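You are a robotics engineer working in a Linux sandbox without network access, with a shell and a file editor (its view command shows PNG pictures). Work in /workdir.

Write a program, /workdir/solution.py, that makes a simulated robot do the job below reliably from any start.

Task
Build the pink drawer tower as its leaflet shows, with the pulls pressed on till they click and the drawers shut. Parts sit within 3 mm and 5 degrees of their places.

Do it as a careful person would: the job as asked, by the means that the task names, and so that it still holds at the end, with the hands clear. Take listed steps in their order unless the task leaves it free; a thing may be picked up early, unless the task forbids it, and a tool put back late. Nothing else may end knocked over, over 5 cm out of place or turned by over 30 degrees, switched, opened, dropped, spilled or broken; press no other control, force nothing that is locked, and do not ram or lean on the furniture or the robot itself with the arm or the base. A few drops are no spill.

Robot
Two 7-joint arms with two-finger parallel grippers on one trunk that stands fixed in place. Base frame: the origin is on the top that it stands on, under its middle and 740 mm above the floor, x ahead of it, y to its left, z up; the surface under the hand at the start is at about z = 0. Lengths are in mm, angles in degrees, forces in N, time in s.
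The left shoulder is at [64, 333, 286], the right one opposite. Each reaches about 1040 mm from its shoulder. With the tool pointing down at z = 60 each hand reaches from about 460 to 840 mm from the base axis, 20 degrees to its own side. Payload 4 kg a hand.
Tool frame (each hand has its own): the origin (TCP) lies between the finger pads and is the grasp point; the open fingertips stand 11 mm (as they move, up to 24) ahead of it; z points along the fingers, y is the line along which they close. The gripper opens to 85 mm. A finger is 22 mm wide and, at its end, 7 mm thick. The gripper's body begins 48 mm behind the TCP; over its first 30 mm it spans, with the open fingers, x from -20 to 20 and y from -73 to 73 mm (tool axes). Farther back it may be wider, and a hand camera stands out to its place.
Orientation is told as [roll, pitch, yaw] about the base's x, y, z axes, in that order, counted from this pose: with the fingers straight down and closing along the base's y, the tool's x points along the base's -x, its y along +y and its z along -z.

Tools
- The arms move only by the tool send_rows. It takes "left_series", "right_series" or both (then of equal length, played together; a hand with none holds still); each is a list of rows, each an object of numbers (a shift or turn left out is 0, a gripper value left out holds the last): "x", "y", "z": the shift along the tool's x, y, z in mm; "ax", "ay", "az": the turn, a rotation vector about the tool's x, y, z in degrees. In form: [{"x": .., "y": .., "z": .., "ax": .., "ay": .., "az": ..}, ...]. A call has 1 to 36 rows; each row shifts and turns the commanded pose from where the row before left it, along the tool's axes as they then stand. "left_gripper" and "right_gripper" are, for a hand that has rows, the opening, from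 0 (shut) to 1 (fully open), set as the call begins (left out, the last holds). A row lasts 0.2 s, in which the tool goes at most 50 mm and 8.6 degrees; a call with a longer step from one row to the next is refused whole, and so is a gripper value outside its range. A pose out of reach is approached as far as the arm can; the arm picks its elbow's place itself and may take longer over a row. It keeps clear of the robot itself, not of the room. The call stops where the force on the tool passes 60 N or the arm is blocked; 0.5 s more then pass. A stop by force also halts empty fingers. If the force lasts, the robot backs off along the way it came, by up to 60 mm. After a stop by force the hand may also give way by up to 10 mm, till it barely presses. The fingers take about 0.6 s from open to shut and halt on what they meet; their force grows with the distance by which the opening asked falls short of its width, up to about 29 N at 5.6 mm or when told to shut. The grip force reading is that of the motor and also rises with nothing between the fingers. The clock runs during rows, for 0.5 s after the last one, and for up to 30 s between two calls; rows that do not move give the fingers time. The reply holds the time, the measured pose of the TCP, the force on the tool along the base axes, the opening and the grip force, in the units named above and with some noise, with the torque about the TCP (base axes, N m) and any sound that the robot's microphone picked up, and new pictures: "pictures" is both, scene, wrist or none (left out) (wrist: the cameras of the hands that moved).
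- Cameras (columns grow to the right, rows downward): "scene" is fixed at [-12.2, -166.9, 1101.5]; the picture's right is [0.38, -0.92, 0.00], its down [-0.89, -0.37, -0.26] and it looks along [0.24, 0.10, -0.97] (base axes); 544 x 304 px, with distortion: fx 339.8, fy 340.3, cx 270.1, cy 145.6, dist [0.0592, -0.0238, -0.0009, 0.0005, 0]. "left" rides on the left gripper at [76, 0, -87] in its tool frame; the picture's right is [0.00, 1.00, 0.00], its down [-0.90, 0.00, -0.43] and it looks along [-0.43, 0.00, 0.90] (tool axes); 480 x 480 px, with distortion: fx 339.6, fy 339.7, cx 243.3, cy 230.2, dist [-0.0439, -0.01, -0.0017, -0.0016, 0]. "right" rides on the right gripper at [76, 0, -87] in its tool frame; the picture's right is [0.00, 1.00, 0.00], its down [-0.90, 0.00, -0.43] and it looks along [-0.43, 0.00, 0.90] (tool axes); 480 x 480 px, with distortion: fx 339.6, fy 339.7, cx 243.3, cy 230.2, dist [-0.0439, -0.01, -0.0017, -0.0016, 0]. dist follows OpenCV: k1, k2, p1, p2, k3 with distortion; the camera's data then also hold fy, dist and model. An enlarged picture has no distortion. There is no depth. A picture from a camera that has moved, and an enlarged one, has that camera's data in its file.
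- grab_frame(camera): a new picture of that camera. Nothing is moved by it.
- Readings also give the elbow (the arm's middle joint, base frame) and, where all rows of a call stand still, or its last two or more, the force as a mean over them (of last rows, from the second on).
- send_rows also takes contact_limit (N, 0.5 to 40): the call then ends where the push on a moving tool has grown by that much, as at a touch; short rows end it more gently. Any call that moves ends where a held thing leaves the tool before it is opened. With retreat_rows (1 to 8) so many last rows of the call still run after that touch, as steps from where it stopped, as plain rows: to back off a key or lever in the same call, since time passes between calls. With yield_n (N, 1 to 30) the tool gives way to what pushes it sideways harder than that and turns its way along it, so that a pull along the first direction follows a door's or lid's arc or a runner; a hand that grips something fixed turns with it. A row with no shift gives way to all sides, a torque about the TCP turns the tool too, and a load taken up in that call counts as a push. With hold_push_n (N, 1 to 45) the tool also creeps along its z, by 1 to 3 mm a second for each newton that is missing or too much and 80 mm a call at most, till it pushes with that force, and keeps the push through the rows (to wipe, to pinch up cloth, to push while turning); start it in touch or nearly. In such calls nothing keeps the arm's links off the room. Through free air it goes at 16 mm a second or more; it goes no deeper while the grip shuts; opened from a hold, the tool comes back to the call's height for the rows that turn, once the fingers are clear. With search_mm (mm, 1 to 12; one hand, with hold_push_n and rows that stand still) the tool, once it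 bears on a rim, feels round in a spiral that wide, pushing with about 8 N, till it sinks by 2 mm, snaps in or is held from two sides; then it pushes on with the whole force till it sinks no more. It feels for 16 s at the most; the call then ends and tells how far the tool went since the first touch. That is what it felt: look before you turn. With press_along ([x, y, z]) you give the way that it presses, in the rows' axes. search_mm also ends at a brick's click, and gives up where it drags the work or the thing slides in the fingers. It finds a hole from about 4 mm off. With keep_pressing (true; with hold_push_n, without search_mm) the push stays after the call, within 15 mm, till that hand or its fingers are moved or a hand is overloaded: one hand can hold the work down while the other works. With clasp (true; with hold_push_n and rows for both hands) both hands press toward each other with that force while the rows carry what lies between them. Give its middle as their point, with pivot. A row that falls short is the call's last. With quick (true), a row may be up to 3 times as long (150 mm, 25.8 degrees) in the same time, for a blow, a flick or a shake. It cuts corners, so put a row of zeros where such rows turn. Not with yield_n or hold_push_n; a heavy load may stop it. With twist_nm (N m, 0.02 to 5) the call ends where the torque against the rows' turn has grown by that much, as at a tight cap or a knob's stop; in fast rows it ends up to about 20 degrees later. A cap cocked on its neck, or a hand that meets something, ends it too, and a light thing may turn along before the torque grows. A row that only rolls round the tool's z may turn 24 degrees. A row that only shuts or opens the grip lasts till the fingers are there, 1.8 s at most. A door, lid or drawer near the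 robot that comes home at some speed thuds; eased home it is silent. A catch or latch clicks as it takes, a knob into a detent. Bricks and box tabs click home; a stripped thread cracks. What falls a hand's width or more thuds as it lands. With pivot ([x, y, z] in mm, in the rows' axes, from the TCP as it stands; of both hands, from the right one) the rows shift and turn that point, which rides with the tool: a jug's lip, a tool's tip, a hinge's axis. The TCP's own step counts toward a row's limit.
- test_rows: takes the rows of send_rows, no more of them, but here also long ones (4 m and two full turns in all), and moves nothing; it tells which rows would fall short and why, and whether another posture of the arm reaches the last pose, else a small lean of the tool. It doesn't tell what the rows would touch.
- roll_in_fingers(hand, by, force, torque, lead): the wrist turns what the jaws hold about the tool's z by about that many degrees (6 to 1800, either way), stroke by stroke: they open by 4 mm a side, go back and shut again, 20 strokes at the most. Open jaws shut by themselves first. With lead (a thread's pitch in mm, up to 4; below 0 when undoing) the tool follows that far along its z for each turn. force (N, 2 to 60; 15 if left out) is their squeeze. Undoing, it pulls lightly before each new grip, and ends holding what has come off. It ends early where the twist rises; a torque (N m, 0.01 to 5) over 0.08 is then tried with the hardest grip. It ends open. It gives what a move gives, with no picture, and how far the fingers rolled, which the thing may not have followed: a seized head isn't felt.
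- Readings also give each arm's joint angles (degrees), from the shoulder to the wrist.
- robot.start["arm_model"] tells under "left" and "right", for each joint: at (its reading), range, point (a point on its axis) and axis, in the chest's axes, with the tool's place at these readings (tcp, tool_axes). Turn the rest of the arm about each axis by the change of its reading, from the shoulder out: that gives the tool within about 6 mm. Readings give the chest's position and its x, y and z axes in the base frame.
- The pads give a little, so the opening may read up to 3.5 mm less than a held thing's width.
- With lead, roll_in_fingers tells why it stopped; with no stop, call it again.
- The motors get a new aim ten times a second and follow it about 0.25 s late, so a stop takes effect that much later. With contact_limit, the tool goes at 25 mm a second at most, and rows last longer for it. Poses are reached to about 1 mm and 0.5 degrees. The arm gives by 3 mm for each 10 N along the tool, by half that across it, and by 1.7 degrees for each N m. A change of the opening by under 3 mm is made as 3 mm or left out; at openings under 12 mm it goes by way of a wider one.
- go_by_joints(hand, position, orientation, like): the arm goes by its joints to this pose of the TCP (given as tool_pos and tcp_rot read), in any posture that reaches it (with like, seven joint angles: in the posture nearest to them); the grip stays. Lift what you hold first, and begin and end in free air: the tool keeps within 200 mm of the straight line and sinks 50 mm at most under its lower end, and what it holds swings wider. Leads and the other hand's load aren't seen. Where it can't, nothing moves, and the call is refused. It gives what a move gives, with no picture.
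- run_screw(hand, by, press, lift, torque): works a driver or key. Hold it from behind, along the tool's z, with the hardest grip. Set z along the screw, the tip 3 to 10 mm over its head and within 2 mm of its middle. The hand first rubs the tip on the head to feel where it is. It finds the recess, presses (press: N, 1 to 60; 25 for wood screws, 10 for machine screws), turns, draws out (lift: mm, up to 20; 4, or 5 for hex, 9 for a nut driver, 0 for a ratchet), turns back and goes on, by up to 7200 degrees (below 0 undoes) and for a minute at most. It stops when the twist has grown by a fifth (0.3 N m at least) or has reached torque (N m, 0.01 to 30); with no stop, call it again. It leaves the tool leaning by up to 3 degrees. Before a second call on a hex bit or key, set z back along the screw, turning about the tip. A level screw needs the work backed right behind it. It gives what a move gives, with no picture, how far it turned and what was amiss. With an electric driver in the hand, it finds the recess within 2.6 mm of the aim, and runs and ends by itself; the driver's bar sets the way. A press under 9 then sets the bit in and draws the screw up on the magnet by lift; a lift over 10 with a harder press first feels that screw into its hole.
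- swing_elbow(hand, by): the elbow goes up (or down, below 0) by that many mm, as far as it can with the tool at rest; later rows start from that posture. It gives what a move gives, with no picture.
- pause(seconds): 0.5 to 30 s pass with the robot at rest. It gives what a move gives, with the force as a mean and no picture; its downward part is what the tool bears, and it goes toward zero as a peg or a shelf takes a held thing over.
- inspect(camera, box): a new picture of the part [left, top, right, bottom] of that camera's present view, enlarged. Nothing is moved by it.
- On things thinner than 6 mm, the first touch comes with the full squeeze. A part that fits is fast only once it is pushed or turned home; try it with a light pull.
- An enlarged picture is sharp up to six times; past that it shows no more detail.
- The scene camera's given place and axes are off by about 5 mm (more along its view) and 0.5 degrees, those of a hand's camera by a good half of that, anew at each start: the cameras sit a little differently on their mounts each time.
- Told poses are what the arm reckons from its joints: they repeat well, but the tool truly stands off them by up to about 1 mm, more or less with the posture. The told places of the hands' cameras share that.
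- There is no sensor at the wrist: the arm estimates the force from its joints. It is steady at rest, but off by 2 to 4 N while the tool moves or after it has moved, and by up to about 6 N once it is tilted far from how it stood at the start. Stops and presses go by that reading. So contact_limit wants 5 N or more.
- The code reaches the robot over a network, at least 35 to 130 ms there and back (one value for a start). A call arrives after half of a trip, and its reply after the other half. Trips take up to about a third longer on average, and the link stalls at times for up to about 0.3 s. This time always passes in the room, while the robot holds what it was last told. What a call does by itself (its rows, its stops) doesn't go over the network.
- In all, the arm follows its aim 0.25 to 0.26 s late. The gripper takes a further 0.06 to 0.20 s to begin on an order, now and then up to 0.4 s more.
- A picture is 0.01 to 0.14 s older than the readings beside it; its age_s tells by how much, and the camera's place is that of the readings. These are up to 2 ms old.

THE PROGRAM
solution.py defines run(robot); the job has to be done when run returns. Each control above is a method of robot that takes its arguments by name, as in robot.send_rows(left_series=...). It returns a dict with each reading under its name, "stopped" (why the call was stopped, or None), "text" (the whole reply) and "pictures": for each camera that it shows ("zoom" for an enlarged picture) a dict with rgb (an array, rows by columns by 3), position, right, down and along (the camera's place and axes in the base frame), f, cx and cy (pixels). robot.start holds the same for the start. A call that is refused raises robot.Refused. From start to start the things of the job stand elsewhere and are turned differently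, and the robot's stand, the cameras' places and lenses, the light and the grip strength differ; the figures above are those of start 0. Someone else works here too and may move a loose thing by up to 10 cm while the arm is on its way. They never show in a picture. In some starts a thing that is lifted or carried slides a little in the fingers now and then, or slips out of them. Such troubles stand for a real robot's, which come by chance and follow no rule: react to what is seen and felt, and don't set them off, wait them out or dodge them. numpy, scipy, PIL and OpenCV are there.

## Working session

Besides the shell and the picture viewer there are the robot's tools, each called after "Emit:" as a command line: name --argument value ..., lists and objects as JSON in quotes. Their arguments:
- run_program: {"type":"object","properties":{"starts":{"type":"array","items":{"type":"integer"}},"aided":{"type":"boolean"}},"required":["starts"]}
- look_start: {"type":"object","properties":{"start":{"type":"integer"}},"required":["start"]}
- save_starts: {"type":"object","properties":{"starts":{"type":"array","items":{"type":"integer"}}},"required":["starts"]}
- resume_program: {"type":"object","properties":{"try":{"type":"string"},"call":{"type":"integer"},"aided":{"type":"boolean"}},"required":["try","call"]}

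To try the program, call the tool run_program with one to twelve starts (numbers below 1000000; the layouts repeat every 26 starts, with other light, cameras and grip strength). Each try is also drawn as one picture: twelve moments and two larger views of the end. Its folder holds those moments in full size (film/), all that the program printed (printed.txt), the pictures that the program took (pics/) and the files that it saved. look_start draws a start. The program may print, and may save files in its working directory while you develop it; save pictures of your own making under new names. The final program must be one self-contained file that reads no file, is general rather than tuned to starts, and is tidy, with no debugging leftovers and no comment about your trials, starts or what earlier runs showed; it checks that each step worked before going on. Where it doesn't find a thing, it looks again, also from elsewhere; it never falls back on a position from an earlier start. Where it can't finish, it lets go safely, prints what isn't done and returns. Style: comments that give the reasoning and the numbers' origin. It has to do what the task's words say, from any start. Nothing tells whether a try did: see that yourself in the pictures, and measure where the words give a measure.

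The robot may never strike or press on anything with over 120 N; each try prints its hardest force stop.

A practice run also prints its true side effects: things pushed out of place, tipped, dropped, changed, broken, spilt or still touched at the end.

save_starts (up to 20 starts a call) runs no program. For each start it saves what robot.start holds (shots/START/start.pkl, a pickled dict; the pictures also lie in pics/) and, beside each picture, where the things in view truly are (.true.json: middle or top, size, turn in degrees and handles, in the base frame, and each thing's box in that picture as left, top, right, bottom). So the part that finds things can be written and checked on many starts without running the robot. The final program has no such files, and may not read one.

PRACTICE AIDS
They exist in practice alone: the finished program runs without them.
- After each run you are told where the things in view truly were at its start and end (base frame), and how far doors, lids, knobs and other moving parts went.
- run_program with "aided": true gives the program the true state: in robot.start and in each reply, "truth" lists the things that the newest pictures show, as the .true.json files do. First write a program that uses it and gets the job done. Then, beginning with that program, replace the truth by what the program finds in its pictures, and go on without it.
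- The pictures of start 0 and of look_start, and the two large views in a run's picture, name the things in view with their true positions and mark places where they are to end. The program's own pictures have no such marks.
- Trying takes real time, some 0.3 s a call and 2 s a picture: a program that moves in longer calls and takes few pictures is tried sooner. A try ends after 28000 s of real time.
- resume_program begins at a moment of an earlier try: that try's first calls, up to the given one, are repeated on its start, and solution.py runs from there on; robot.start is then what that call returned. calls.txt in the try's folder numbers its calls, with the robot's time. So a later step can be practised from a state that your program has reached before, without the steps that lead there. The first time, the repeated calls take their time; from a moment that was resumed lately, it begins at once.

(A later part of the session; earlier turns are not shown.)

```bash
cd /workdir && cat src/40_robot.py src/45_find.py
```

```text
# ------------------------------------------------------------------ the robot's own shape


def tip_ahead(opening):
    """How far the fingertips stand ahead of the TCP (found by touching the table)."""
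    return float(np.interp(opening, [0, 12, 25, 38, 51, 68, 85], [24.2, 24.5, 24.0, 23.0, 20.8, 16.9, 11.0]))


def finger_boxes(opening):
    """Pads, finger backs and their linkage in the tool frame."""
    tip, half = tip_ahead(opening), opening / 2
    knuckle, crank = half + 32, 63 + 0.14 * opening
    boxes = []
    for k in (-1, 1):
        boxes += [[[-11, k * half, tip - 38], [11, k * (half + 7.5), tip]],
                  [[-8, k * (half + 7.5), tip - 38], [8, k * (half + 14), tip - 6]]]
        for z0, z1, wide in ((37, 50, 16), (50, 65, 20), (65, 80, 20), (80, 110, 20)):
            outer = np.interp(z1, [45, 90], [knuckle, crank])
            inner = np.interp(z1, [42, 85], [half, min(half, 6)])
            boxes.append([[-wide, k * inner, tip - z1], [wide, k * outer, tip - z0]])
    boxes.append([[-20, -40, -78], [20, 40, -48]])
    return np.sort(np.array(boxes, float), axis=1)


# The gripper's round body, the hand camera on its bracket, the wrist and the sensor housing on it.
WRIST_BOXES = np.array([[[-38, -27, -150], [38, 27, -78]], [[-27, -38, -150], [27, 38, -78]],
                        [[30, -17, -130], [98, 17, -78]], [[-46, -46, -350], [46, 46, -150]],
                        [[40, -48, -172], [80, 48, -130]]], float)

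# The mast between the arms: its foot, its clamp and its pole, which leans backwards.
MAST_BOXES = np.array([[[-52, -52, 0], [52, 52, 70]], [[-125, -26, 70], [84, 26, 115]],
                       [[-90, -22, 115], [22, 22, 330]], [[-200, -22, 330], [-40, 22, 700]]], float)


class Chain:
    """One arm's joints, to know beforehand what it reaches and where its links go."""

    def __init__(self, model, chest):
        self.at, self.range = np.array(model['at']), np.array(model['range'])
        self.points, self.axes = apply(chest, model['point']), unit(np.array(model['axis']) @ chest[:3, :3].T)
        home = shift(*model['tcp'])
        home[:3, :3] = np.array(model['tool_axes']).T
        self.home = tidy(chest @ home)
        self.handed = np.sign(self.axes[6] @ self.home[:3, 2])  # the arms' joints count opposite ways
        self.shoulder = np.r_[self.points[0, :2], self.points[1, 2]]

    def forward(self, q):
        """For rows of joint angles: the joints' points and axes, and the tool's pose."""
        R, t = np.tile(np.eye(3), (len(q), 1, 1)), np.zeros((len(q), 3))
        points, axes = [], []
        for point, axis, angle in zip(self.points, self.axes, (q - self.at).T):
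            points.append(R @ point + t)
            axes.append(R @ axis)
            R = R @ Rotation.from_rotvec(angle[:, None] * axis, degrees=True).as_matrix()
            t = points[-1] - R @ point
        tool = np.tile(np.eye(4), (len(q), 1, 1))
        tool[:, :3, :3], tool[:, :3, 3] = R @ self.home[:3, :3], R @ self.home[:3, 3] + t
        return np.stack(points, 1), np.stack(axes, 1), tool

    def solve(self, goals):
        """Joint angles with the elbow straight up (joint 3 at 0), and by how many degrees each stays clear of its ends."""
        goals = np.asarray(goals)
        wrist = goals[:, :3, 3] - 310 * goals[:, :3, 2] - self.shoulder
        q = np.tile([0.0, 30, 0, 90, 0, 60, 0], (len(goals), 1))
        q[:, 0] = np.degrees(np.arctan2(wrist[:, 1], wrist[:, 0])) * np.sign(self.axes[0, 2])
        free = [0, 1, 3, 4, 5]
        for _ in range(24):
            points, axes, tool = self.forward(q)
            ahead = tool[:, None, :3, 2]
            miss = np.c_[goals[:, :3, 3] - tool[:, :3, 3], 300 * (goals[:, :3, 2] - tool[:, :3, 2])]
            J = np.concatenate([np.cross(axes, tool[:, None, :3, 3] - points), 300 * np.cross(axes, ahead)], -1)[:, free]
            step = np.degrees(np.linalg.solve(J @ J.transpose(0, 2, 1) + 50 * np.eye(5), J @ miss[..., None])[..., 0])
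            q[:, free] += step * np.minimum(1, 20 / np.maximum(abs(step).max(1, keepdims=True), 1e-9))
            if abs(step).max() < 0.05:
                break
        roll = np.arctan2(dot(np.cross(tool[:, :3, 0], goals[:, :3, 0]), axes[:, 6]), dot(tool[:, :3, 0], goals[:, :3, 0]))
        q[:, 6] = np.degrees(roll)
        return q, np.where(norm(miss) < 3, self.slack(q), -norm(miss))

    def track(self, q, poses):
        """The joint angles at each of the poses, from each row of q on. Rows move the joints as little as can be,
        so the elbow drifts aside as the hand turns."""
        q, out = np.array(q, float, ndmin=2), []
        for pose in poses:
            for _ in range(2):
                points, axes, tool = self.forward(q)
                miss = np.c_[pose[:3, 3] - tool[:, :3, 3], Rotation.from_matrix(pose[:3, :3] @ tool[:, :3, :3].transpose(0, 2, 1)).as_rotvec()]
                J = np.concatenate([np.cross(axes, tool[:, None, :3, 3] - points), axes], -1).transpose(0, 2, 1)
                q = q + np.degrees(np.linalg.pinv(J) @ miss[..., None])[..., 0]
            out.append(q)
        return np.stack(out, 1)

    def postures(self, pose):
        """Joint angles for one pose with the elbow straight up, and ever farther to either side."""
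        out = [self.solve([pose])[0][0]]
        for side in (-1, 1):
            q = out[0]
            for _ in range(3):
                points, axes, tool = (a[0] for a in self.forward(q[None]))
                J = np.c_[np.cross(axes, tool[:3, 3] - points), axes].T
                idle = np.linalg.svd(J)[2][-1]
                q = self.track(q + 16 * side * idle * np.sign(idle[2]), [pose])[0, 0]
                out.append(q)
        return np.array(out)[[0, 1, 4, 2, 5, 3, 6]]

    def slack(self, q):
        """By how many degrees the joints stay clear of their ends."""
        slack = np.minimum(q - self.range[:, 0], self.range[:, 1] - q)
        slack[:, 3] = np.minimum(slack[:, 3], (q[:, 3] - 12) / 2)  # a stretched elbow has no reach to spare
        slack[:, 5] = np.minimum(slack[:, 5], q[:, 5] - 5)  # and a straight wrist can't turn every way
        return slack.min(1)

    def spine(self, q):
        """Points along the middle of the arm from its foot to its fingers; all of it lies within 55 mm of them."""
        points, _, tool = self.forward(np.atleast_2d(q))
        ends = [points[:, 0] * [1, 1, 0]] + [points[:, k] for k in (1, 3, 5, 6)] + [apply_each(tool, p) for p in ([50, 0, -120], [0, 0, -20])]
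        return np.concatenate([a[:, None] + (b - a)[:, None] * np.linspace(0, 1, 8)[:, None] for a, b in zip(ends, ends[1:])], 1)

    def polar(self, pose):
        """Bearing from the shoulder, distance from it and height."""
        x, y = pose[:2, 3] - self.shoulder[:2]
        return np.array([np.degrees(np.arctan2(y, x)), np.hypot(x, y), pose[2, 3]])

    def at_polar(self, pose, bearing, radius, z):
        pose = pose.copy()
        pose[:3, 3] = apply(flat(*self.shoulder[:2], z, bearing), [radius, 0, 0])
        return pose

    def swing(self, a, b, roll):
        """Poses from a to b round the shoulder; the hand turns the way that the last joint, now at `roll`, allows."""
        q = self.solve([a, b])[0]
        q[0, 6] = roll + wrap(q[0, 6] - roll)
        start, end = self.polar(a), self.polar(b)
        way = np.hypot(np.radians(end[0] - start[0]) * max(start[1], end[1]), norm(end[1:] - start[1:]))
        steps = int(max(way / 30, abs(q[1] - q[0]).max() / 8, (abs(q[1] - q[0]) @ [1, 0, 0, 0, 1, 0, 1] + norm(rotvec(inv(a) @ b))) / 16)) + 1
        shares = np.arange(1, steps) / steps
        tools = self.forward(q[0] + shares[:, None] * (q[1] - q[0]))[2] if steps > 1 else []
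        return [self.at_polar(tool, *(start + s * (end - start))) for tool, s in zip(tools, shares)] + [b]


def apply_each(poses, point):
    return poses[:, :3, :3] @ np.asarray(point, float) + poses[:, :3, 3]


# ------------------------------------------------------------------ moving


def between(a, b, mm, degrees):
    """Poses on the straight way from a to b (b included), with steps no longer than given."""
    rv = rotvec(inv(a) @ b)
    n = int(max(1, np.ceil(norm(b[:3, 3] - a[:3, 3]) / mm), np.ceil(norm(rv) / degrees)))
    return [shift(*(b[:3, 3] - a[:3, 3]) * k / n) @ a @ turn(rv * k / n) for k in range(1, n + 1)]


class Arm:
    """One arm: its readings, and the pose last commanded, on which rows build."""

    def __init__(self, rig, name):
        self.rig, self.name = rig, name
        start = rig.robot.start
        chest = shift(*start['chest position'])
        chest[:3, :3] = np.array(start['chest axes']).T
        self.chain = Chain(start['arm_model'][name], chest)
        self.aim, self.mount = self.pose, np.eye(4)
        self.held, self.grasp, self.width = None, None, None  # the part in the hand, its pose there and its width
        self.sample = Picture(start['pictures'][name])
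        self.told_camera = inv(self.pose) @ self.sample.told

    def reading(self, key):
        return np.array(self.rig.reply[f'{self.name}_{key}'], float)

    @property
    def pose(self):
        T = shift(*self.reading('tool_pos'))
        T[:3, :3] = Rotation.from_euler('xyz', self.reading('tcp_rot'), degrees=True).as_matrix()
        return T @ DOWN

    @property
    def opening(self):
        return float(self.reading('gripper_width'))

    @property
    def joints(self):
        return self.reading('joint angles')

    @property
    def camera(self):
        """The camera's pose in the tool frame."""
        return self.told_camera @ self.mount

    @property
    def points(self):
        """Points on the hand and on what it holds, in the tool frame; an empty hand gets room to open and shut."""
        if self.held:
            return np.vstack([finger_points(self.width), WRIST_POINTS, apply(self.grasp, self.held.shape.edges[::2, :3])])
        return np.vstack([finger_points(14), finger_points(50), finger_points(85), WRIST_POINTS])

    def send(self, poses, opening=None, **options):
        """Plays the poses as rows. Returns why the arm stopped, or None."""
        if opening is not None:
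            options[f'{self.name}_gripper'] = float(np.clip(opening / 85, 0, 1))
        poses = [p for a, b in zip([self.aim] + poses, poses) for p in between(a, b, 48, 8.4)]
        for first in range(0, len(poses), 36):
            rows = []
            for pose in poses[first:first + 36]:
                step = np.round(six_of(inv(self.aim) @ pose), 3)
                rows.append(dict(zip(('x', 'y', 'z', 'ax', 'ay', 'az'), map(float, step))))
                self.aim = tidy(self.aim @ nudge(step))
            stopped = self.rig.call('send_rows', **{f'{self.name}_series': rows}, **options)
            if stopped or 'hold_push_n' in options:
                self.aim = self.pose
            if stopped:
                return stopped
        return None

    def line(self, goal, mm=25.0, **options):
        return self.send(between(self.aim, goal, mm, 7.0), **options)

    def slide(self, by, mm=25.0, **options):
        return self.line(shift(*by) @ self.aim, mm, **options)

    def settle(self, goal, mm=0.35, degrees=0.3):
        """The joints have play, so the aim is shifted till the reading meets the goal."""
        for _ in range(4):
            miss = six_of(inv(self.pose) @ goal)
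            if norm(miss[:3]) < mm and norm(miss[3:]) < degrees:
                break
            self.send([self.aim @ nudge(0.8 * miss)] * 2)

    def fingers(self, opening):
        """The fingers need 0.6 s and may start 0.6 s late; the call itself adds 0.5 s."""
        return self.send([self.aim] * 4, opening)

    def snap(self, box=None):
        """A picture of the whole view, or an enlarged one of a box in it."""
        robot = self.rig.robot
        if box is None:
            data = robot.grab_frame(camera=self.name)['pictures'][self.name]
        else:
            data = robot.inspect(camera=self.name, box=[int(v) for v in box])['pictures']['zoom']
        picture = Picture(data, self.mount, self.rig.blinds())
        picture.arm = self
        return picture

    def foresee(self, pose):
        """What the camera would have in view with the tool at this pose."""
        picture = copy.copy(self.sample)
        picture.told, picture.mount = pose @ self.told_camera, self.mount
        picture.blinds = [(pose, finger_boxes(self.width if self.held else self.opening))]
        return picture


class Rig:
    """The robot with its last readings."""

    def __init__(self, robot):
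        self.robot, self.reply = robot, robot.start
        self.arms = [Arm(self, 'left'), Arm(self, 'right')]
        feet = [[[x - 50, y - 50, 0], [x + 50, y + 50, 350]] for x, y, _ in (arm.chain.shoulder for arm in self.arms)]
        self.trunk = np.r_[feet, MAST_BOXES]

    def call(self, name, **arguments):
        self.reply = getattr(self.robot, name)(**arguments)
        log_call(self, name, arguments)  # dev
        return self.reply['stopped']

    def other(self, arm):
        return self.arms[arm is self.arms[0]]

    def blinds(self):
        """What of the robot may stand in a hand camera's view."""
        return [(arm.pose, finger_boxes(arm.width if arm.held else arm.opening)) for arm in self.arms] + [(np.eye(4), self.trunk)]


# ------------------------------------------------------------------ finding the parts

KIT = dict(base=1, wall=6, drawer=3, pull=3, divider=3, shelf=2, top=1, cup=1)


def lying(kind, rotation, support=0.0):
    """The pose of a part that is turned so and rests on a level support."""
    return shift(z=support - apply(rotation, SHAPES[kind].edges[:, :3])[:, 2].min()) @ rotation


# The ways in which the parts lie about. Walls stand in a rack 8 mm high and dividers in slots 4 mm above the table.
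# A pull leans on its stem (30 degrees follow from its sizes) or stands on its flat back.
RESTS = {kind: [np.eye(4)] for kind in KIT}
RESTS.update(wall=[shift(z=8)], divider=[shift(z=4)], pull=[lying('pull', turn(X, a)) for a in (30.4, -90)])


class Part:
    def __init__(self, kind, pose):
        self.kind, self.shape, self.pose = kind, SHAPES[kind], pose

    @property
    def members(self):
        return [(self.shape, np.eye(4))]

    @property
    def solid(self):
        return self.pose, self.shape.boxes

    @property
    def middle(self):
        return apply(self.pose, self.shape.middle)

    @property
    def top(self):
        return apply(self.pose, self.shape.edges[:, :3])[:, 2].max()

    def overlaps(self, other):
        """Whether the two fill the same space, as two readings of one thing do."""
        return any(np.mean(box_distance(apply(inv(b.pose) @ a.pose, a.shape.edges[::3, :3]), b.shape.bounds[None]) < -0.5) > 0.1
                   for a, b in ((self, other), (other, self))) or norm(self.middle - other.middle) < 10


def steepness(picture, points):
    """The cosine of the angle between the view and the vertical."""
    return unit(picture.pose[:3, 3] - points)[..., 2]


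def best_views(pictures, part, count):
    """The pictures that show the part most fully and most steeply."""
    points = apply(part.pose, part.shape.edges[::5, :3])
    worth = np.array([p.shows(points)[1].mean() ** 3 * steepness(p, part.middle) ** 2 for p in pictures])
    return [pictures[k] for k in np.argsort(-worth)[:count] if worth[k] > 0.2]


def plan_view(pictures, colour, level, corner, cells, cell):
    """A map of a colour at some height, rows along y; the steeper a view, the more it counts."""
    total, weight = np.zeros((2, cells[1], cells[0]), np.float32)
    for picture in pictures:
        uv, shown = picture.ground(level, corner, cells, cell)
        total += shown * cv2.remap(picture.colour(colour), uv, None, cv2.INTER_LINEAR)
        weight += shown
    return total / np.maximum(weight, 1e-3)


def stencil(kind, pose, cell):
    """The part seen from above, counting for it, in a border of 6 mm that counts against it."""
    shape = SHAPES[kind]
    half = int(norm(apply(pose, shape.edges[:, :3])[:, :2]).max() / cell) + 5
    mask = np.zeros((2 * half + 1,) * 2, np.uint8)
    for box in apply(pose, corners(shape.boxes)):
        fill(mask, box[:, :2] / cell + half, 1)
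    border = cv2.dilate(mask, disc(6 / cell)) - mask
    return np.float32(mask / mask.sum() - border / border.sum())


def hunches(kind, rest, pictures, low, high, cell=2.0):
    """Poses between the corners low and high at which the kind's colour has its outline, the likeliest first."""
    shape = SHAPES[kind]
    level = np.percentile(apply(rest, shape.edges[:, :3])[:, 2], 60)
    view = plan_view(pictures, shape.colour, level, low, np.int32((high - low) / cell), cell)
    yaws = np.arange(0, 180, 6) if shape.radius > 35 else [0]
    best, which = np.full(view.shape, -1, np.float32), np.zeros(view.shape)
    for yaw in yaws:
        score = cv2.filter2D(view, -1, stencil(kind, turn(Z, yaw) @ rest, cell), borderType=cv2.BORDER_CONSTANT)
        which[score > best], best = yaw, np.maximum(best, score)
    rows, cols = np.nonzero((best > 0.22) & (best >= ndimage.maximum_filter(best, int(40 / cell))))
    return [flat(low[0] + cell * c, low[1] + cell * r, 0, which[r, c]) @ rest
            for r, c in sorted(zip(rows, cols), key=lambda rc: -best[rc])[:KIT[kind] + 4]]


def level_axes(pose):
    """Level axes through a pose's origin, x as near to its own as can be."""
    return flat(*pose[:3, 3], np.degrees(np.arctan2(pose[1, 0], pose[0, 0])))


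def fit_resting(part, pictures, others=(), reach=6.0, angle=4.0, loose=False):
    """Fits a part that has kept its way of lying; if `loose`, it may lean on something."""
    step = max(1.5, reach / 8)
    spans = {0: (reach, step), 1: (reach, step)}
    if part.kind != 'cup':
        spans[5] = (angle, max(70 / part.shape.radius, angle / 12))
    spread = (20, 20, 4, 15, 15, 20) if loose else (20, 20, 1, 0.2, 0.2, 20)
    return Fit(part.members, part.pose, pictures, spread, others, level_axes(part.pose), spans)


def merit(fit):
    """Millimetres of edge that were found, less a share of those that were missed."""
    return fit.seen * (fit.match - 0.25)


def turnings(part):
    """The part's pose turned in all ways that look alike from above."""
    pivot = part.middle if part.kind == 'pull' else part.pose[:3, 3]
    yaws = dict(wall=[0], divider=[0], cup=[0], pull=range(0, 360, 45)).get(part.kind, [0, 180])
    return [Part(part.kind, shift(*pivot) @ turn(Z, yaw) @ shift(*-pivot) @ part.pose) for yaw in yaws]


def confirm(part, pictures):
    """Moves a hunch onto the part and gives the merit of that; 0 if the pictures don't bear it out."""
    views, angle = best_views(pictures, part, 3), 24 if part.kind == 'pull' else 4
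    if not views:
        return 0
    fits = [max((fit_resting(p, views[:1], angle=angle) for p in turnings(part)), key=merit)]
    if fits[0].match < 0.25:
        return 0
    part.pose = fits[0].pose
    # The cameras' mounts may be off, so each picture gets a fit of its own. A print on a leaflet
    # stands higher than the table, so that the views disagree on its place.
    fits += [fit_resting(part, [view], reach=8) for view in views[1:]]
    agree = [norm(apply(f.pose, part.shape.middle) - part.middle) < 10 for f in fits]
    part.match = np.mean(np.multiply(agree, [f.match for f in fits]))
    return np.mean(np.multiply(agree, [merit(f) for f in fits])) if part.match > 0.28 else 0


def search(kinds, pictures, known, low, high):
    """Parts of these kinds that the pictures show besides the known ones, no more than the kit has."""
    guesses = [Part(kind, pose) for kind in kinds for rest in RESTS[kind] for pose in hunches(kind, rest, pictures, low, high)]
    guesses = [(confirm(part, pictures), part) for part in guesses if not any(map(part.overlaps, known))]
    found = []
    for worth, part in sorted(guesses, key=lambda g: -g[0]):
        if worth > 0 and sum(p.kind == part.kind for p in known + found) < KIT[part.kind] and not any(map(part.overlaps, known + found)):
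            found.append(part)
    return found


def find_board(dividers, pictures):
    """The board has the table's colour, so it is looked for by its edges, round the dividers that stand in it."""
    middle = np.mean([d.pose[:3, 3] for d in dividers], axis=0)
    boards = [Part('board', flat(*middle[:2], 0, yaw_of(dividers[0].pose) + yaw)) for yaw in (0, 180)]
    fits = [fit_resting(board, best_views(pictures, board, 3), [d.solid for d in dividers]) for board in boards]
    return Part('board', max(fits, key=merit).pose)
```

```bash
cd /workdir && cat src/50_world.py src/55_grips.py src/60_travel.py
```

```text
# ------------------------------------------------------------------ what stands where
# The hands come and go from above, so a map of heights tells all that they may meet.


class Relief:
    """How high things that are no parts may stand on each spot: the leaflets, the other kit, the room's walls.
    Wherever a picture saw the table or a part, its line of sight is free; what no line has passed counts as taken."""

    CORNER, CELLS, CELL, UNSEEN = np.array([-200.0, -1100.0]), (240, 440), 5.0, 2000.0
    LEVELS = (300, 245, 200, 165, 135, 110, 90, 72, 56, 42, 30, 20, 11, 0)

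    def __init__(self, rig):
        self.heights = np.full(self.CELLS[::-1], self.UNSEEN, np.float32)
        self.measured = self.distances = None
        # The robot hides the table on its own side, where nothing else stands.
        y = [arm.chain.shoulder[1] for arm in rig.arms]
        self.clear(np.array([[x, side] for x in (-200, 120) for side in (min(y) - 100, max(y) + 100)]), 0)

    def clear(self, outline, height):
        limit = np.full_like(self.heights, self.UNSEEN)
        fill(limit, (outline - self.CORNER) / self.CELL, height)
        self.heights = np.minimum(self.heights, limit)

    def carve(self, picture, parts, doubt=1):
        """`doubt` is by how many pixels the camera's place may be off."""
        def solid(colour):
            return cv2.morphologyEx(np.uint8(picture.colour(colour) > 0.5), cv2.MORPH_CLOSE, disc(1))

        def covers(part, margin):
            mask, box = np.zeros(picture.rgb.shape[:2], np.uint8), part.shape.bounds + np.outer([-1, 1], [margin, margin, 0])
            local = apply(inv(picture.pose) @ part.pose, corners(box[None])[0])
            if local[:, 2].min() > 10:
                fill(mask, picture.pixel(local), 1)
            return mask

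        # The height at which each pixel's line of sight ends.
        ends = np.where(cv2.morphologyEx(solid('table'), cv2.MORPH_OPEN, disc(3)), 0, self.UNSEEN).astype(np.float32)
        for part in parts:
            layers = [(cv2.dilate(solid(part.shape.colour), disc(4)) & covers(part, 4), part.top - 2)]
            if part.kind in ('wall', 'divider'):  # their wooden racks are 12 mm high at most
                layers.append((cv2.dilate(solid('board'), disc(2)) & covers(part, 70 if part.kind == 'divider' else 25), 10))
            for mask, height in layers:
                ends = np.where(mask, np.minimum(ends, height), ends).astype(np.float32)
        ends = cv2.dilate(ends, disc(doubt))
        for level in self.LEVELS:
            uv, weight = picture.ground(level, self.CORNER, self.CELLS, self.CELL)
            free = (weight > 0.005) & (cv2.remap(ends, uv, None, cv2.INTER_NEAREST) <= level)
            self.heights[free] = np.minimum(self.heights[free], level)
        # What is less than 100 mm wide is no wall of the room, and nothing on the table is taller than a leaflet.
        wide = cv2.morphologyEx(np.uint8(self.heights == self.UNSEEN), cv2.MORPH_OPEN, disc(50 / self.CELL))
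        self.heights = np.where(wide, self.heights, np.minimum(self.heights, self.LEVELS[0]))

    def from_walls(self, points):
        """How far points are from the room's walls, the leaflets and what has not been seen."""
        if self.measured is not self.heights:
            self.measured = self.heights
            self.distances = self.CELL * cv2.distanceTransform(np.uint8(self.heights < self.UNSEEN), cv2.DIST_L2, cv2.DIST_MASK_PRECISE)
        return sample(self.distances, (points[..., :2] - self.CORNER) / self.CELL)

    def near_table(self, point):
        """Whether any table has been seen within 60 mm of the point."""
        col, row = np.int32((point[:2] - self.CORNER) / self.CELL)
        return self.heights[row - 12:row + 13, col - 12:col + 13].min() == 0

    def clear_under(self, part):
        box = part.shape.bounds + np.outer([-1, 1], [4, 4, 0])
        self.clear(apply(part.pose, corners(box[None])[0])[:, :2], 0)


class Terrain:
    """The heights of everything in a square, and how far points stand above them."""

    def __init__(self, relief, solids, centre, half, cell):
        self.corner, self.cell, self.maps = np.asarray(centre[:2], float) - half, cell, {}
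        size = int(2 * half / cell)
        to_relief = np.c_[np.eye(2) * cell, self.corner - relief.CORNER] / relief.CELL
        self.heights = cv2.warpAffine(cv2.morphologyEx(relief.heights, cv2.MORPH_CLOSE, np.ones((2, 2))), to_relief, (size, size),
                                      flags=cv2.INTER_NEAREST | cv2.WARP_INVERSE_MAP, borderValue=relief.UNSEEN)
        layer = np.zeros_like(self.heights)
        boxes = [box for pose, boxes in solids for box in apply(pose, corners(boxes))]
        for box in sorted(boxes, key=lambda b: b[:, 2].max()):
            fill(layer, (box[:, :2] - self.corner) / cell, box[:, 2].max())
        self.heights = np.maximum(self.heights, layer)

    def headroom(self, poses, points, margin):
        """For each pose: how far its points stay above all that lies within `margin` of them sideways."""
        if margin not in self.maps:
            self.maps[margin] = cv2.dilate(self.heights, disc(margin / self.cell))
        poses = np.float32(poses).reshape(-1, 4, 4)
        x, y, z = np.moveaxis(poses[:, :3, :3] @ np.float32(points.T) + poses[:, :3, 3:], 1, 0)
        col, row = (np.clip(np.int32((v - np.float32(c)) / np.float32(self.cell) + 0.5), 0, len(self.heights) - 1)
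                    for v, c in zip((x, y), self.corner))
        return (z - self.maps[margin][row, col]).min(1)


class World:
    """The parts, loose or built in, and all else that the hands must keep off."""

    def __init__(self, rig):
        self.rig, self.relief = rig, Relief(rig)
        self.parts, self.tower = [], []

    @property
    def loose(self):
        held = [arm.held for arm in self.rig.arms]
        return [p for p in self.parts if p not in self.tower and p not in held]

    def solids(self, skip=()):
        return [p.solid for p in self.loose + self.tower if p not in skip]

    def elbow_room(self, arm, q):
        """The air between the arm and the room's walls; it is 65 mm thick up to the elbow and 50 mm at the wrist."""
        return (self.relief.from_walls(arm.chain.spine(q)[:, 8:32]) - np.interp(np.arange(24), [9, 15], [65, 50])).min(1)

    def reach(self, arm, poses):
        """Joint angles for the poses, and their slack; 2 mm of elbow room beyond the first 10 count as one degree."""
        q, slack = arm.chain.solve(poses)
        return q, np.minimum(slack, (self.elbow_room(arm, q) - 10) / 2)

    def terrain(self, centre=(400, 0), half=900.0, cell=4.0, skip=(), extra=()):
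        return Terrain(self.relief, self.solids(skip) + [(np.eye(4), self.rig.trunk), *extra], centre, half, cell)


# ------------------------------------------------------------------ choosing a grip

# Where a part can be pinched: a frame whose y is the closing line, the half sizes of what lies between the pads,
# and a bonus for holding it near its middle.
PINCHES = dict(
    base=[(flat(0, 54.5, 13), (11, 1.5, 5), 0)],
    wall=[(flat(0, 0, 17.5, 90), (19, 6, 17.5), 0)],
    drawer=[(flat(0, -52.6, 22), (11, 1.4, 8), 0), (flat(0, 52.6, 22), (11, 1.4, 8), -0.1), (flat(0, 0, 18, 90), (19, 38, 12), 0)]
    + [(flat(k * 36.6, y, 22, 90), (11, 1.4, 8), -0.2) for k in (-1, 1) for y in (-18, 18)],
    divider=[(flat(0, 0, 17), (15, 1.5, 8), 0)],
    shelf=[(flat(k * 37.75, 0, 4, 90), (15, 13.25, 4), 0) for k in (-1, 1)]
    + [(flat(0, -46.25, 4), (11, 9.75, 4), -0.2), (flat(0, 44.25, 4), (11, 11.75, 4), -0.3)],
    top=[(flat(0, -4.5, 11), (11, 9.2, 5), 0), (flat(0, 21.2, 11), (11, 34.8, 5), -0.1), (flat(0, -49.2, 11), (15, 6.8, 5), -0.4)],
    pull=[(flat(0, -1, 5.25, 90), (6.5, 13, 5.25), 0), (flat(0, -5, 5.25), (5, 10.5, 5.25), -0.2)],
    cup=[(flat(0, 0, 36, yaw), (2, 20, 12), 0) for yaw in range(0, 180, 30)])


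def opening_for(width):
    """5 mm of air on either side; under 12 mm the fingers would first swing wider."""
    return float(np.clip(width + 10, 14, 85))


@functools.cache
def finger_points(opening):
    boxes = finger_boxes(opening)
    slim = boxes[:, 1, 2] > tip_ahead(opening) - 20
    return np.vstack([skin(boxes[slim], 4), skin(boxes[~slim], 9)])


WRIST_POINTS = skin(WRIST_BOXES, 16)


@functools.cache
def grips_of(kind):
    """Tool poses in the part's frame, each with the width gripped and its worth, which grows with the pads' area.
    The pads lie flat whichever way the tool leans about the closing line."""
    poses, widths, worths = [], [], []
    for frame, (half_x, half_y, half_z), bonus in PINCHES[kind]:
        face = np.stack(np.meshgrid(np.linspace(-half_x, half_x, 21), [0], np.linspace(-half_z, half_z, 21)), -1).reshape(-1, 3)
        full = min(1, 11 / half_x) * min(1, 9 / half_z)
        offsets = dict(pull=np.arange(-12, 13, 2), cup=[0]).get(kind, [0, 11 - half_x, half_x - 11] if half_x > 11 else [0])
        for lean, side, offset in itertools.product(np.arange(0, 360, 7.5), (0, 180), offsets):
            tool = turn(Y, lean) @ DOWN @ turn(Z, side) @ shift(offset)
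            local = apply(inv(tool), face)
            depths = local[abs(local[:, 0]) <= 11, 2]
            for tip in np.arange(min(depths.max(), depths.min() + 20), depths.min() + 3.5, -max(0.8, half_z / 8)):
                share = np.sum(depths <= tip) / len(face) / full
                if share > 0.22:
                    poses.append(frame @ tool @ shift(z=tip - tip_ahead(2 * half_y)))
                    widths.append(2 * half_y)
                    worths.append(bonus + np.log(min(share, 1)) - 0.01 * abs(offset))
    return np.array(poses), np.array(widths), np.array(worths)


def lean_of(tools):
    return np.degrees(np.arccos(np.clip(-tools[..., 2, 2], -1, 1)))


class Berth:
    """A part at some pose, and how well a hand can come to it there from above."""

    def __init__(self, world, part, pose):
        self.pose, boxes = pose, part.shape.boxes
        self.around = world.terrain(pose[:3, 3], 330, 1.0, skip=[part])
        self.whole = world.terrain(pose[:3, 3], 150, 1.0, skip=[part], extra=[(pose, boxes)])

    def cost(self, grips, widths):
        """Infinite where the hand would come within 1.5 mm of something; less room than 4, 10 or 25 mm costs a little."""
        tools = self.pose @ grips
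        cost = np.where(lean_of(tools) < 61, (lean_of(tools) / 35) ** 2, np.inf)
        for width in np.unique(widths):
            shut, apart = finger_points(width), finger_points(opening_for(width))
            tips = shut[shut[:, 2] > shut[:, 2].max() - 1]
            for terrain, points, margin, air, fine in (
                    (self.around, tips, 1.5, 0.8, np.inf), (self.whole, apart, 1.5, 0.8, np.inf), (self.around, shut, 1.5, 0.8, np.inf),
                    (self.around, WRIST_POINTS, 8, 6, np.inf), (self.around, apart, 4, 0.8, 0.4), (self.around, apart, 10, 0.8, 0.15),
                    (self.around, WRIST_POINTS, 25, 20, 0.4)):
                open_ones = np.flatnonzero((widths == width) & np.isfinite(cost))
                for some in np.array_split(open_ones, len(open_ones) // 300 + 1):
                    cost[some] += np.where(terrain.headroom(tools[some], points, margin) < air, fine, 0)
        return cost


def reach_cost(world, arm, tools):
    """Infinite for poses out of the arm's reach, there or 50 mm higher; being near a joint's end costs a little."""
    _, first, back = np.unique(np.round(tools.reshape(-1, 16) / ([0.01, 0.01, 0.01, 12] * 4)), axis=0, return_index=True, return_inverse=True)
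    room = np.minimum(*(world.reach(arm, shift(z=z) @ tools[first])[1] for z in (0, 50)))[back.ravel()]
    return np.where(room > 4, 0.8 * np.maximum(1 - room / 20, 0) ** 2, np.inf)


class Plan:
    """Which arm takes a part by which grip (the tool's pose on the part), and to which of the goals."""

    def __init__(self, arm, grip, width, goal, worth):
        self.arm, self.grip, self.width, self.goal, self.worth = arm, grip, width, goal, worth


def plan_grip(world, part, pose, goals, shunned=()):
    """The best way to take a part from `pose` to one of the poses `goals` in one grip, or None."""
    grips, widths, worths = grips_of(part.kind)
    fit = np.any([lean_of(goal @ grips) < 61 for goal in goals], axis=0)
    grips, widths, worths = grips[fit], widths[fit], worths[fit]
    worths = worths - Berth(world, part, pose).cost(grips, widths)
    fit = np.isfinite(worths)
    if not fit.any():
        return None
    grips, widths, worths = grips[fit], widths[fit], worths[fit]
    taking = {arm: reach_cost(world, arm, pose @ grips) for arm in world.rig.arms}
    for old in shunned:
        taking[old.arm] += 1.5 * (np.einsum('nij,ij->n', grips[:, :3, :3], old.grip[:3, :3]) > 2.8) * (widths == old.width)
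    best = None
    for k, goal in enumerate(goals):
        there = worths - Berth(world, part, goal).cost(grips, widths)
        for arm in world.rig.arms:
            fit = np.flatnonzero(there - taking[arm] > (best.worth if best else -np.inf))
            if len(fit):
                total = (there - taking[arm])[fit] - reach_cost(world, arm, goal @ grips[fit])
                if total.max() > (best.worth if best else -np.inf):
                    n = fit[total.argmax()]
                    best = Plan(arm, grips[n], widths[n], k, total.max())
    return best


# ------------------------------------------------------------------ getting about


class Setback(Exception):
    """A step didn't work out, but may at another try."""


def tool_at(heading, pitch):
    """The tool pointing down, its camera on the side away from `heading`; a pitch leans the camera towards the vertical."""
    return turn(Z, heading) @ turn(Y, pitch) @ DOWN


class Pilot:
    """Moves the arms through free air."""

    def __init__(self, world):
        self.world, self.rig, self.parked = world, world.rig, set()

    def unfold(self):
        """Draws each hand up and back along its own arm, where the way must be free, and sets its elbow upright."""
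        for arm in self.rig.arms:
            bearing, radius, z = arm.chain.polar(arm.aim)
            arm.slide(25 * Z)
            arm.line(arm.chain.at_polar(arm.aim, bearing, min(radius, 330), 400))
        for arm in self.rig.arms:
            goal = arm.aim @ turn(Z, -arm.chain.handed * arm.chain.solve([arm.aim])[0][0, 6])
            self.take_posture(arm, goal, arm.chain.solve([goal])[0][0])
            self.parked.add(arm)

    def take_posture(self, arm, pose, q):
        angles = Rotation.from_matrix((pose @ DOWN)[:3, :3]).as_euler('xyz', degrees=True)
        with contextlib.suppress(self.rig.robot.Refused):
            self.rig.call('go_by_joints', hand=arm.name, position=pose[:3, 3].tolist(), orientation=angles.tolist(), like=q.tolist())
        arm.aim = arm.pose

    def route(self, arm, goal, terrain):
        """The lowest way to the goal that keeps 15 mm over everything: up, round the shoulder and down."""
        chain, start, points = arm.chain, arm.aim, arm.points
        snug = min(2, *terrain.headroom([start, goal], points, 4)) - 1

        def clear(poses, margin, air):
            q, room = self.world.reach(arm, poses)
            return room.min() > min(1, room[0] - 1) and np.all(abs(np.diff(q[:, 6])) < 60) and terrain.headroom(poses, points, margin).min() >= air

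        straight = [start] + between(start, goal, 12, 5)
        if norm(rotvec(inv(start) @ goal)) < 25 and len(straight) < 16 and clear(straight, 8, 8):
            return between(start, goal, 25, 7)
        ends = chain.polar(start), chain.polar(goal)
        for margin, (rise, draw) in itertools.product((24, 12, 4), self.DETOURS):
            height = max(start[2, 3], goal[2, 3]) + rise
            a, b = (chain.at_polar(pose, bearing, radius + np.clip(400 - radius, -draw, draw), height)
                    for pose, (bearing, radius, _) in zip((start, goal), ends))
            if terrain.headroom([a, b], points, margin).min() < 15 or self.world.reach(arm, [a, b])[1].min() < 1:
                continue
            across = chain.swing(a, b, arm.joints[6])
            # Slanting legs begin with a lift, to come out from between the neighbours.
            up, down = (between(p, shift(z=min(40, height - p[2, 3])) @ p, 25, 7) for p in (start, goal))
            up, down = up + between(up[-1], a, 25, 7), down + between(down[-1], b, 25, 7)
            if clear([a] + across, margin, 15) and clear([start] + up, 4, snug) and clear([goal] + down, 4, snug):
                return up + across + down[::-1] + [goal]
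        return None

    DETOURS = sorted(itertools.product((0, 30, 70, 120, 190, 270), (0, 70, 160, 300)), key=lambda d: d[0] + 0.6 * d[1])

    @staticmethod
    def gap(spines, others):
        """The air between two arms."""
        return spatial.cKDTree(others.reshape(-1, 3)).query(spines.reshape(-1, 3))[0].min() - 110

    def make_way(self, arm, poses):
        """Parks the other arm high, near its own shoulder and as far as may be from these poses of `arm`."""
        other = self.rig.other(arm)
        spines = arm.chain.spine(arm.chain.solve(poses)[0])
        air = self.gap(spines, other.chain.spine(other.joints))
        if other in self.parked and air > 50:
            return
        terrain, side = self.world.terrain(), np.sign(other.chain.shoulder[1])
        spots = np.array([other.chain.at_polar(tool_at(side * bearing + 180 + roll, 0), side * bearing, radius, 420)
                          for bearing in range(-50, 110, 10) for radius in (290, 380) for roll in (-90, 0, 90)])
        q, room = self.world.reach(other, spots)
        worth = np.array([min(self.gap(spines, spine), 220) for spine in other.chain.spine(q)]) - 0.1 * abs(q - other.joints).max(1)
        fit = (room > 10) & (terrain.headroom(spots, other.points, 24) > 30)
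        for k in [k for k in np.argsort(-worth) if fit[k] and worth[k] > -10][:12]:
            path = self.route(other, spots[k], terrain)
            if path and self.gap(other.chain.spine(other.chain.solve(path)[0]), arm.chain.spine(arm.joints)) > 0:
                self.follow(other, path)
                self.parked.add(other)
                return
        if air < 10:
            raise Setback('the other arm has nowhere to go')

    def safe_run(self, arm, postures, poses):
        """For each posture: through how many of the poses the elbow stays high and off the walls, and the joints off their ends."""
        q = arm.chain.track(postures, poses).reshape(-1, 7)
        least = min(14, self.world.elbow_room(arm, arm.joints)[0] - 2)
        sideways = abs(np.sin(np.radians(q[:, 1])) * np.sin(np.radians(q[:, 2])))
        safe = (self.world.elbow_room(arm, q) > least) & (arm.chain.slack(q) > 1) & (sideways < 0.3)
        return np.cumprod(safe.reshape(-1, len(poses)), axis=1).sum(1)

    def follow(self, arm, path, beyond=()):
        """Goes along a path, and on the way sets the elbow anew before it drifts too far.
        The last posture also serves for the poses `beyond`."""
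        poses, fresh = path + list(beyond), False
        while poses:
            run = self.safe_run(arm, arm.joints, poses)[0]
            if run < min(len(poses), 6) and not fresh:
                postures = arm.chain.postures(arm.aim)
                postures = postures[self.world.elbow_room(arm, postures) > 14]
                runs, fresh = self.safe_run(arm, postures, poses) if len(postures) else [0], True
                if max(runs) > run:
                    self.take_posture(arm, arm.aim, postures[np.argmax(runs)])
                continue
            ahead = len(poses) - len(beyond)
            if ahead == 0 and (run == len(poses) or fresh):
                break
            if run == 0:
                raise Setback(f'the {arm.name} elbow has no room')
            leg = poses[:min(ahead, run if run == len(poses) else max(1, run - 2))]
            stopped = arm.send(leg)
            miss = six_of(inv(arm.pose) @ leg[-1])
            if stopped or norm(miss[:3]) > 5 or norm(miss[3:]) > 3:
                arm.aim = arm.pose
                raise Setback(f'the {arm.name} arm did not arrive: {stopped}')
            poses, fresh = poses[len(leg):], False

    def go(self, arm, goal, then=None):
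        """Takes the arm to a pose in free air, from which it may go straight on to the pose `then`."""
        path = self.route(arm, goal, self.world.terrain())
        if path is None:
            raise Setback(f'no way for the {arm.name} arm')
        beyond = [] if then is None else between(goal, then, norm((then - goal)[:3, 3]) / 2.5 + 1, 180)
        self.make_way(arm, [arm.aim] + path + beyond)
        self.parked.discard(arm)
        self.follow(arm, path, beyond)

    def above(self, arm, pose, least=25.0):
        """The pose raised till the hand and its load are in free air."""
        terrain = self.world.terrain(pose[:3, 3], 360, 2.0)
        rises = [max(least, 16 - terrain.headroom(pose, arm.points, margin)[0]) for margin in (12, 6, 2)]
        return shift(z=next((r for r in rises if r < 140), 70)) @ pose

    def view(self, arms, target, distance, turned=None, unlike=()):
        """Takes a hand camera to where it sees the target from about `distance`, steeply and clear of the fingers.
        The hand is turned as `turned` if that can be, and otherwise than the poses `unlike`."""
        terrain, choices = self.world.terrain(), []
        for arm in arms:
            tools = [tool_at(heading, pitch) for heading in range(0, 360, 20) for pitch in (-20, 0, 14, 32, 50)]
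            tools = np.array(tools + ([] if turned is None else [turned]))
            sight = tools[:, :3, :3] @ arm.camera[:3, :3] @ unit([0, -0.2, 1])
            cost = 5 * (1 + sight[:, 2]) + (lean_of(tools) / 60) ** 2 - 3.0 * (np.arange(len(tools)) == 90)
            for pose in unlike:
                cost += 2 * np.maximum(tools[:, :3, 0] @ pose[:3, 0], 0) ** 2
            for stretch in (1, 1.25, 1.55, 0.85):
                poses = tools.copy()
                poses[:, :3, 3] = target - stretch * distance * sight - tools[:, :3, :3] @ arm.camera[:3, 3]
                q, room = self.world.reach(arm, poses)
                total = cost + 3 * abs(np.log(stretch)) + abs(q - arm.joints).max(1) / 500 + np.maximum(1 - room / 25, 0)
                total += 0.4 * (terrain.headroom(poses, arm.points, 24) < 20) + 0.3 * (arm in self.parked)
                fit = (room > 6) & (sight[:, 2] < -0.7) & (terrain.headroom(poses, arm.points, 12) > 16)
                choices += [(c, arm, pose) for c, pose in zip(total[fit], poses[fit])]
        for _, arm, pose in sorted(choices, key=lambda c: c[0])[:8]:
            with contextlib.suppress(Setback):
                self.go(arm, pose)
                return arm
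        return None
```

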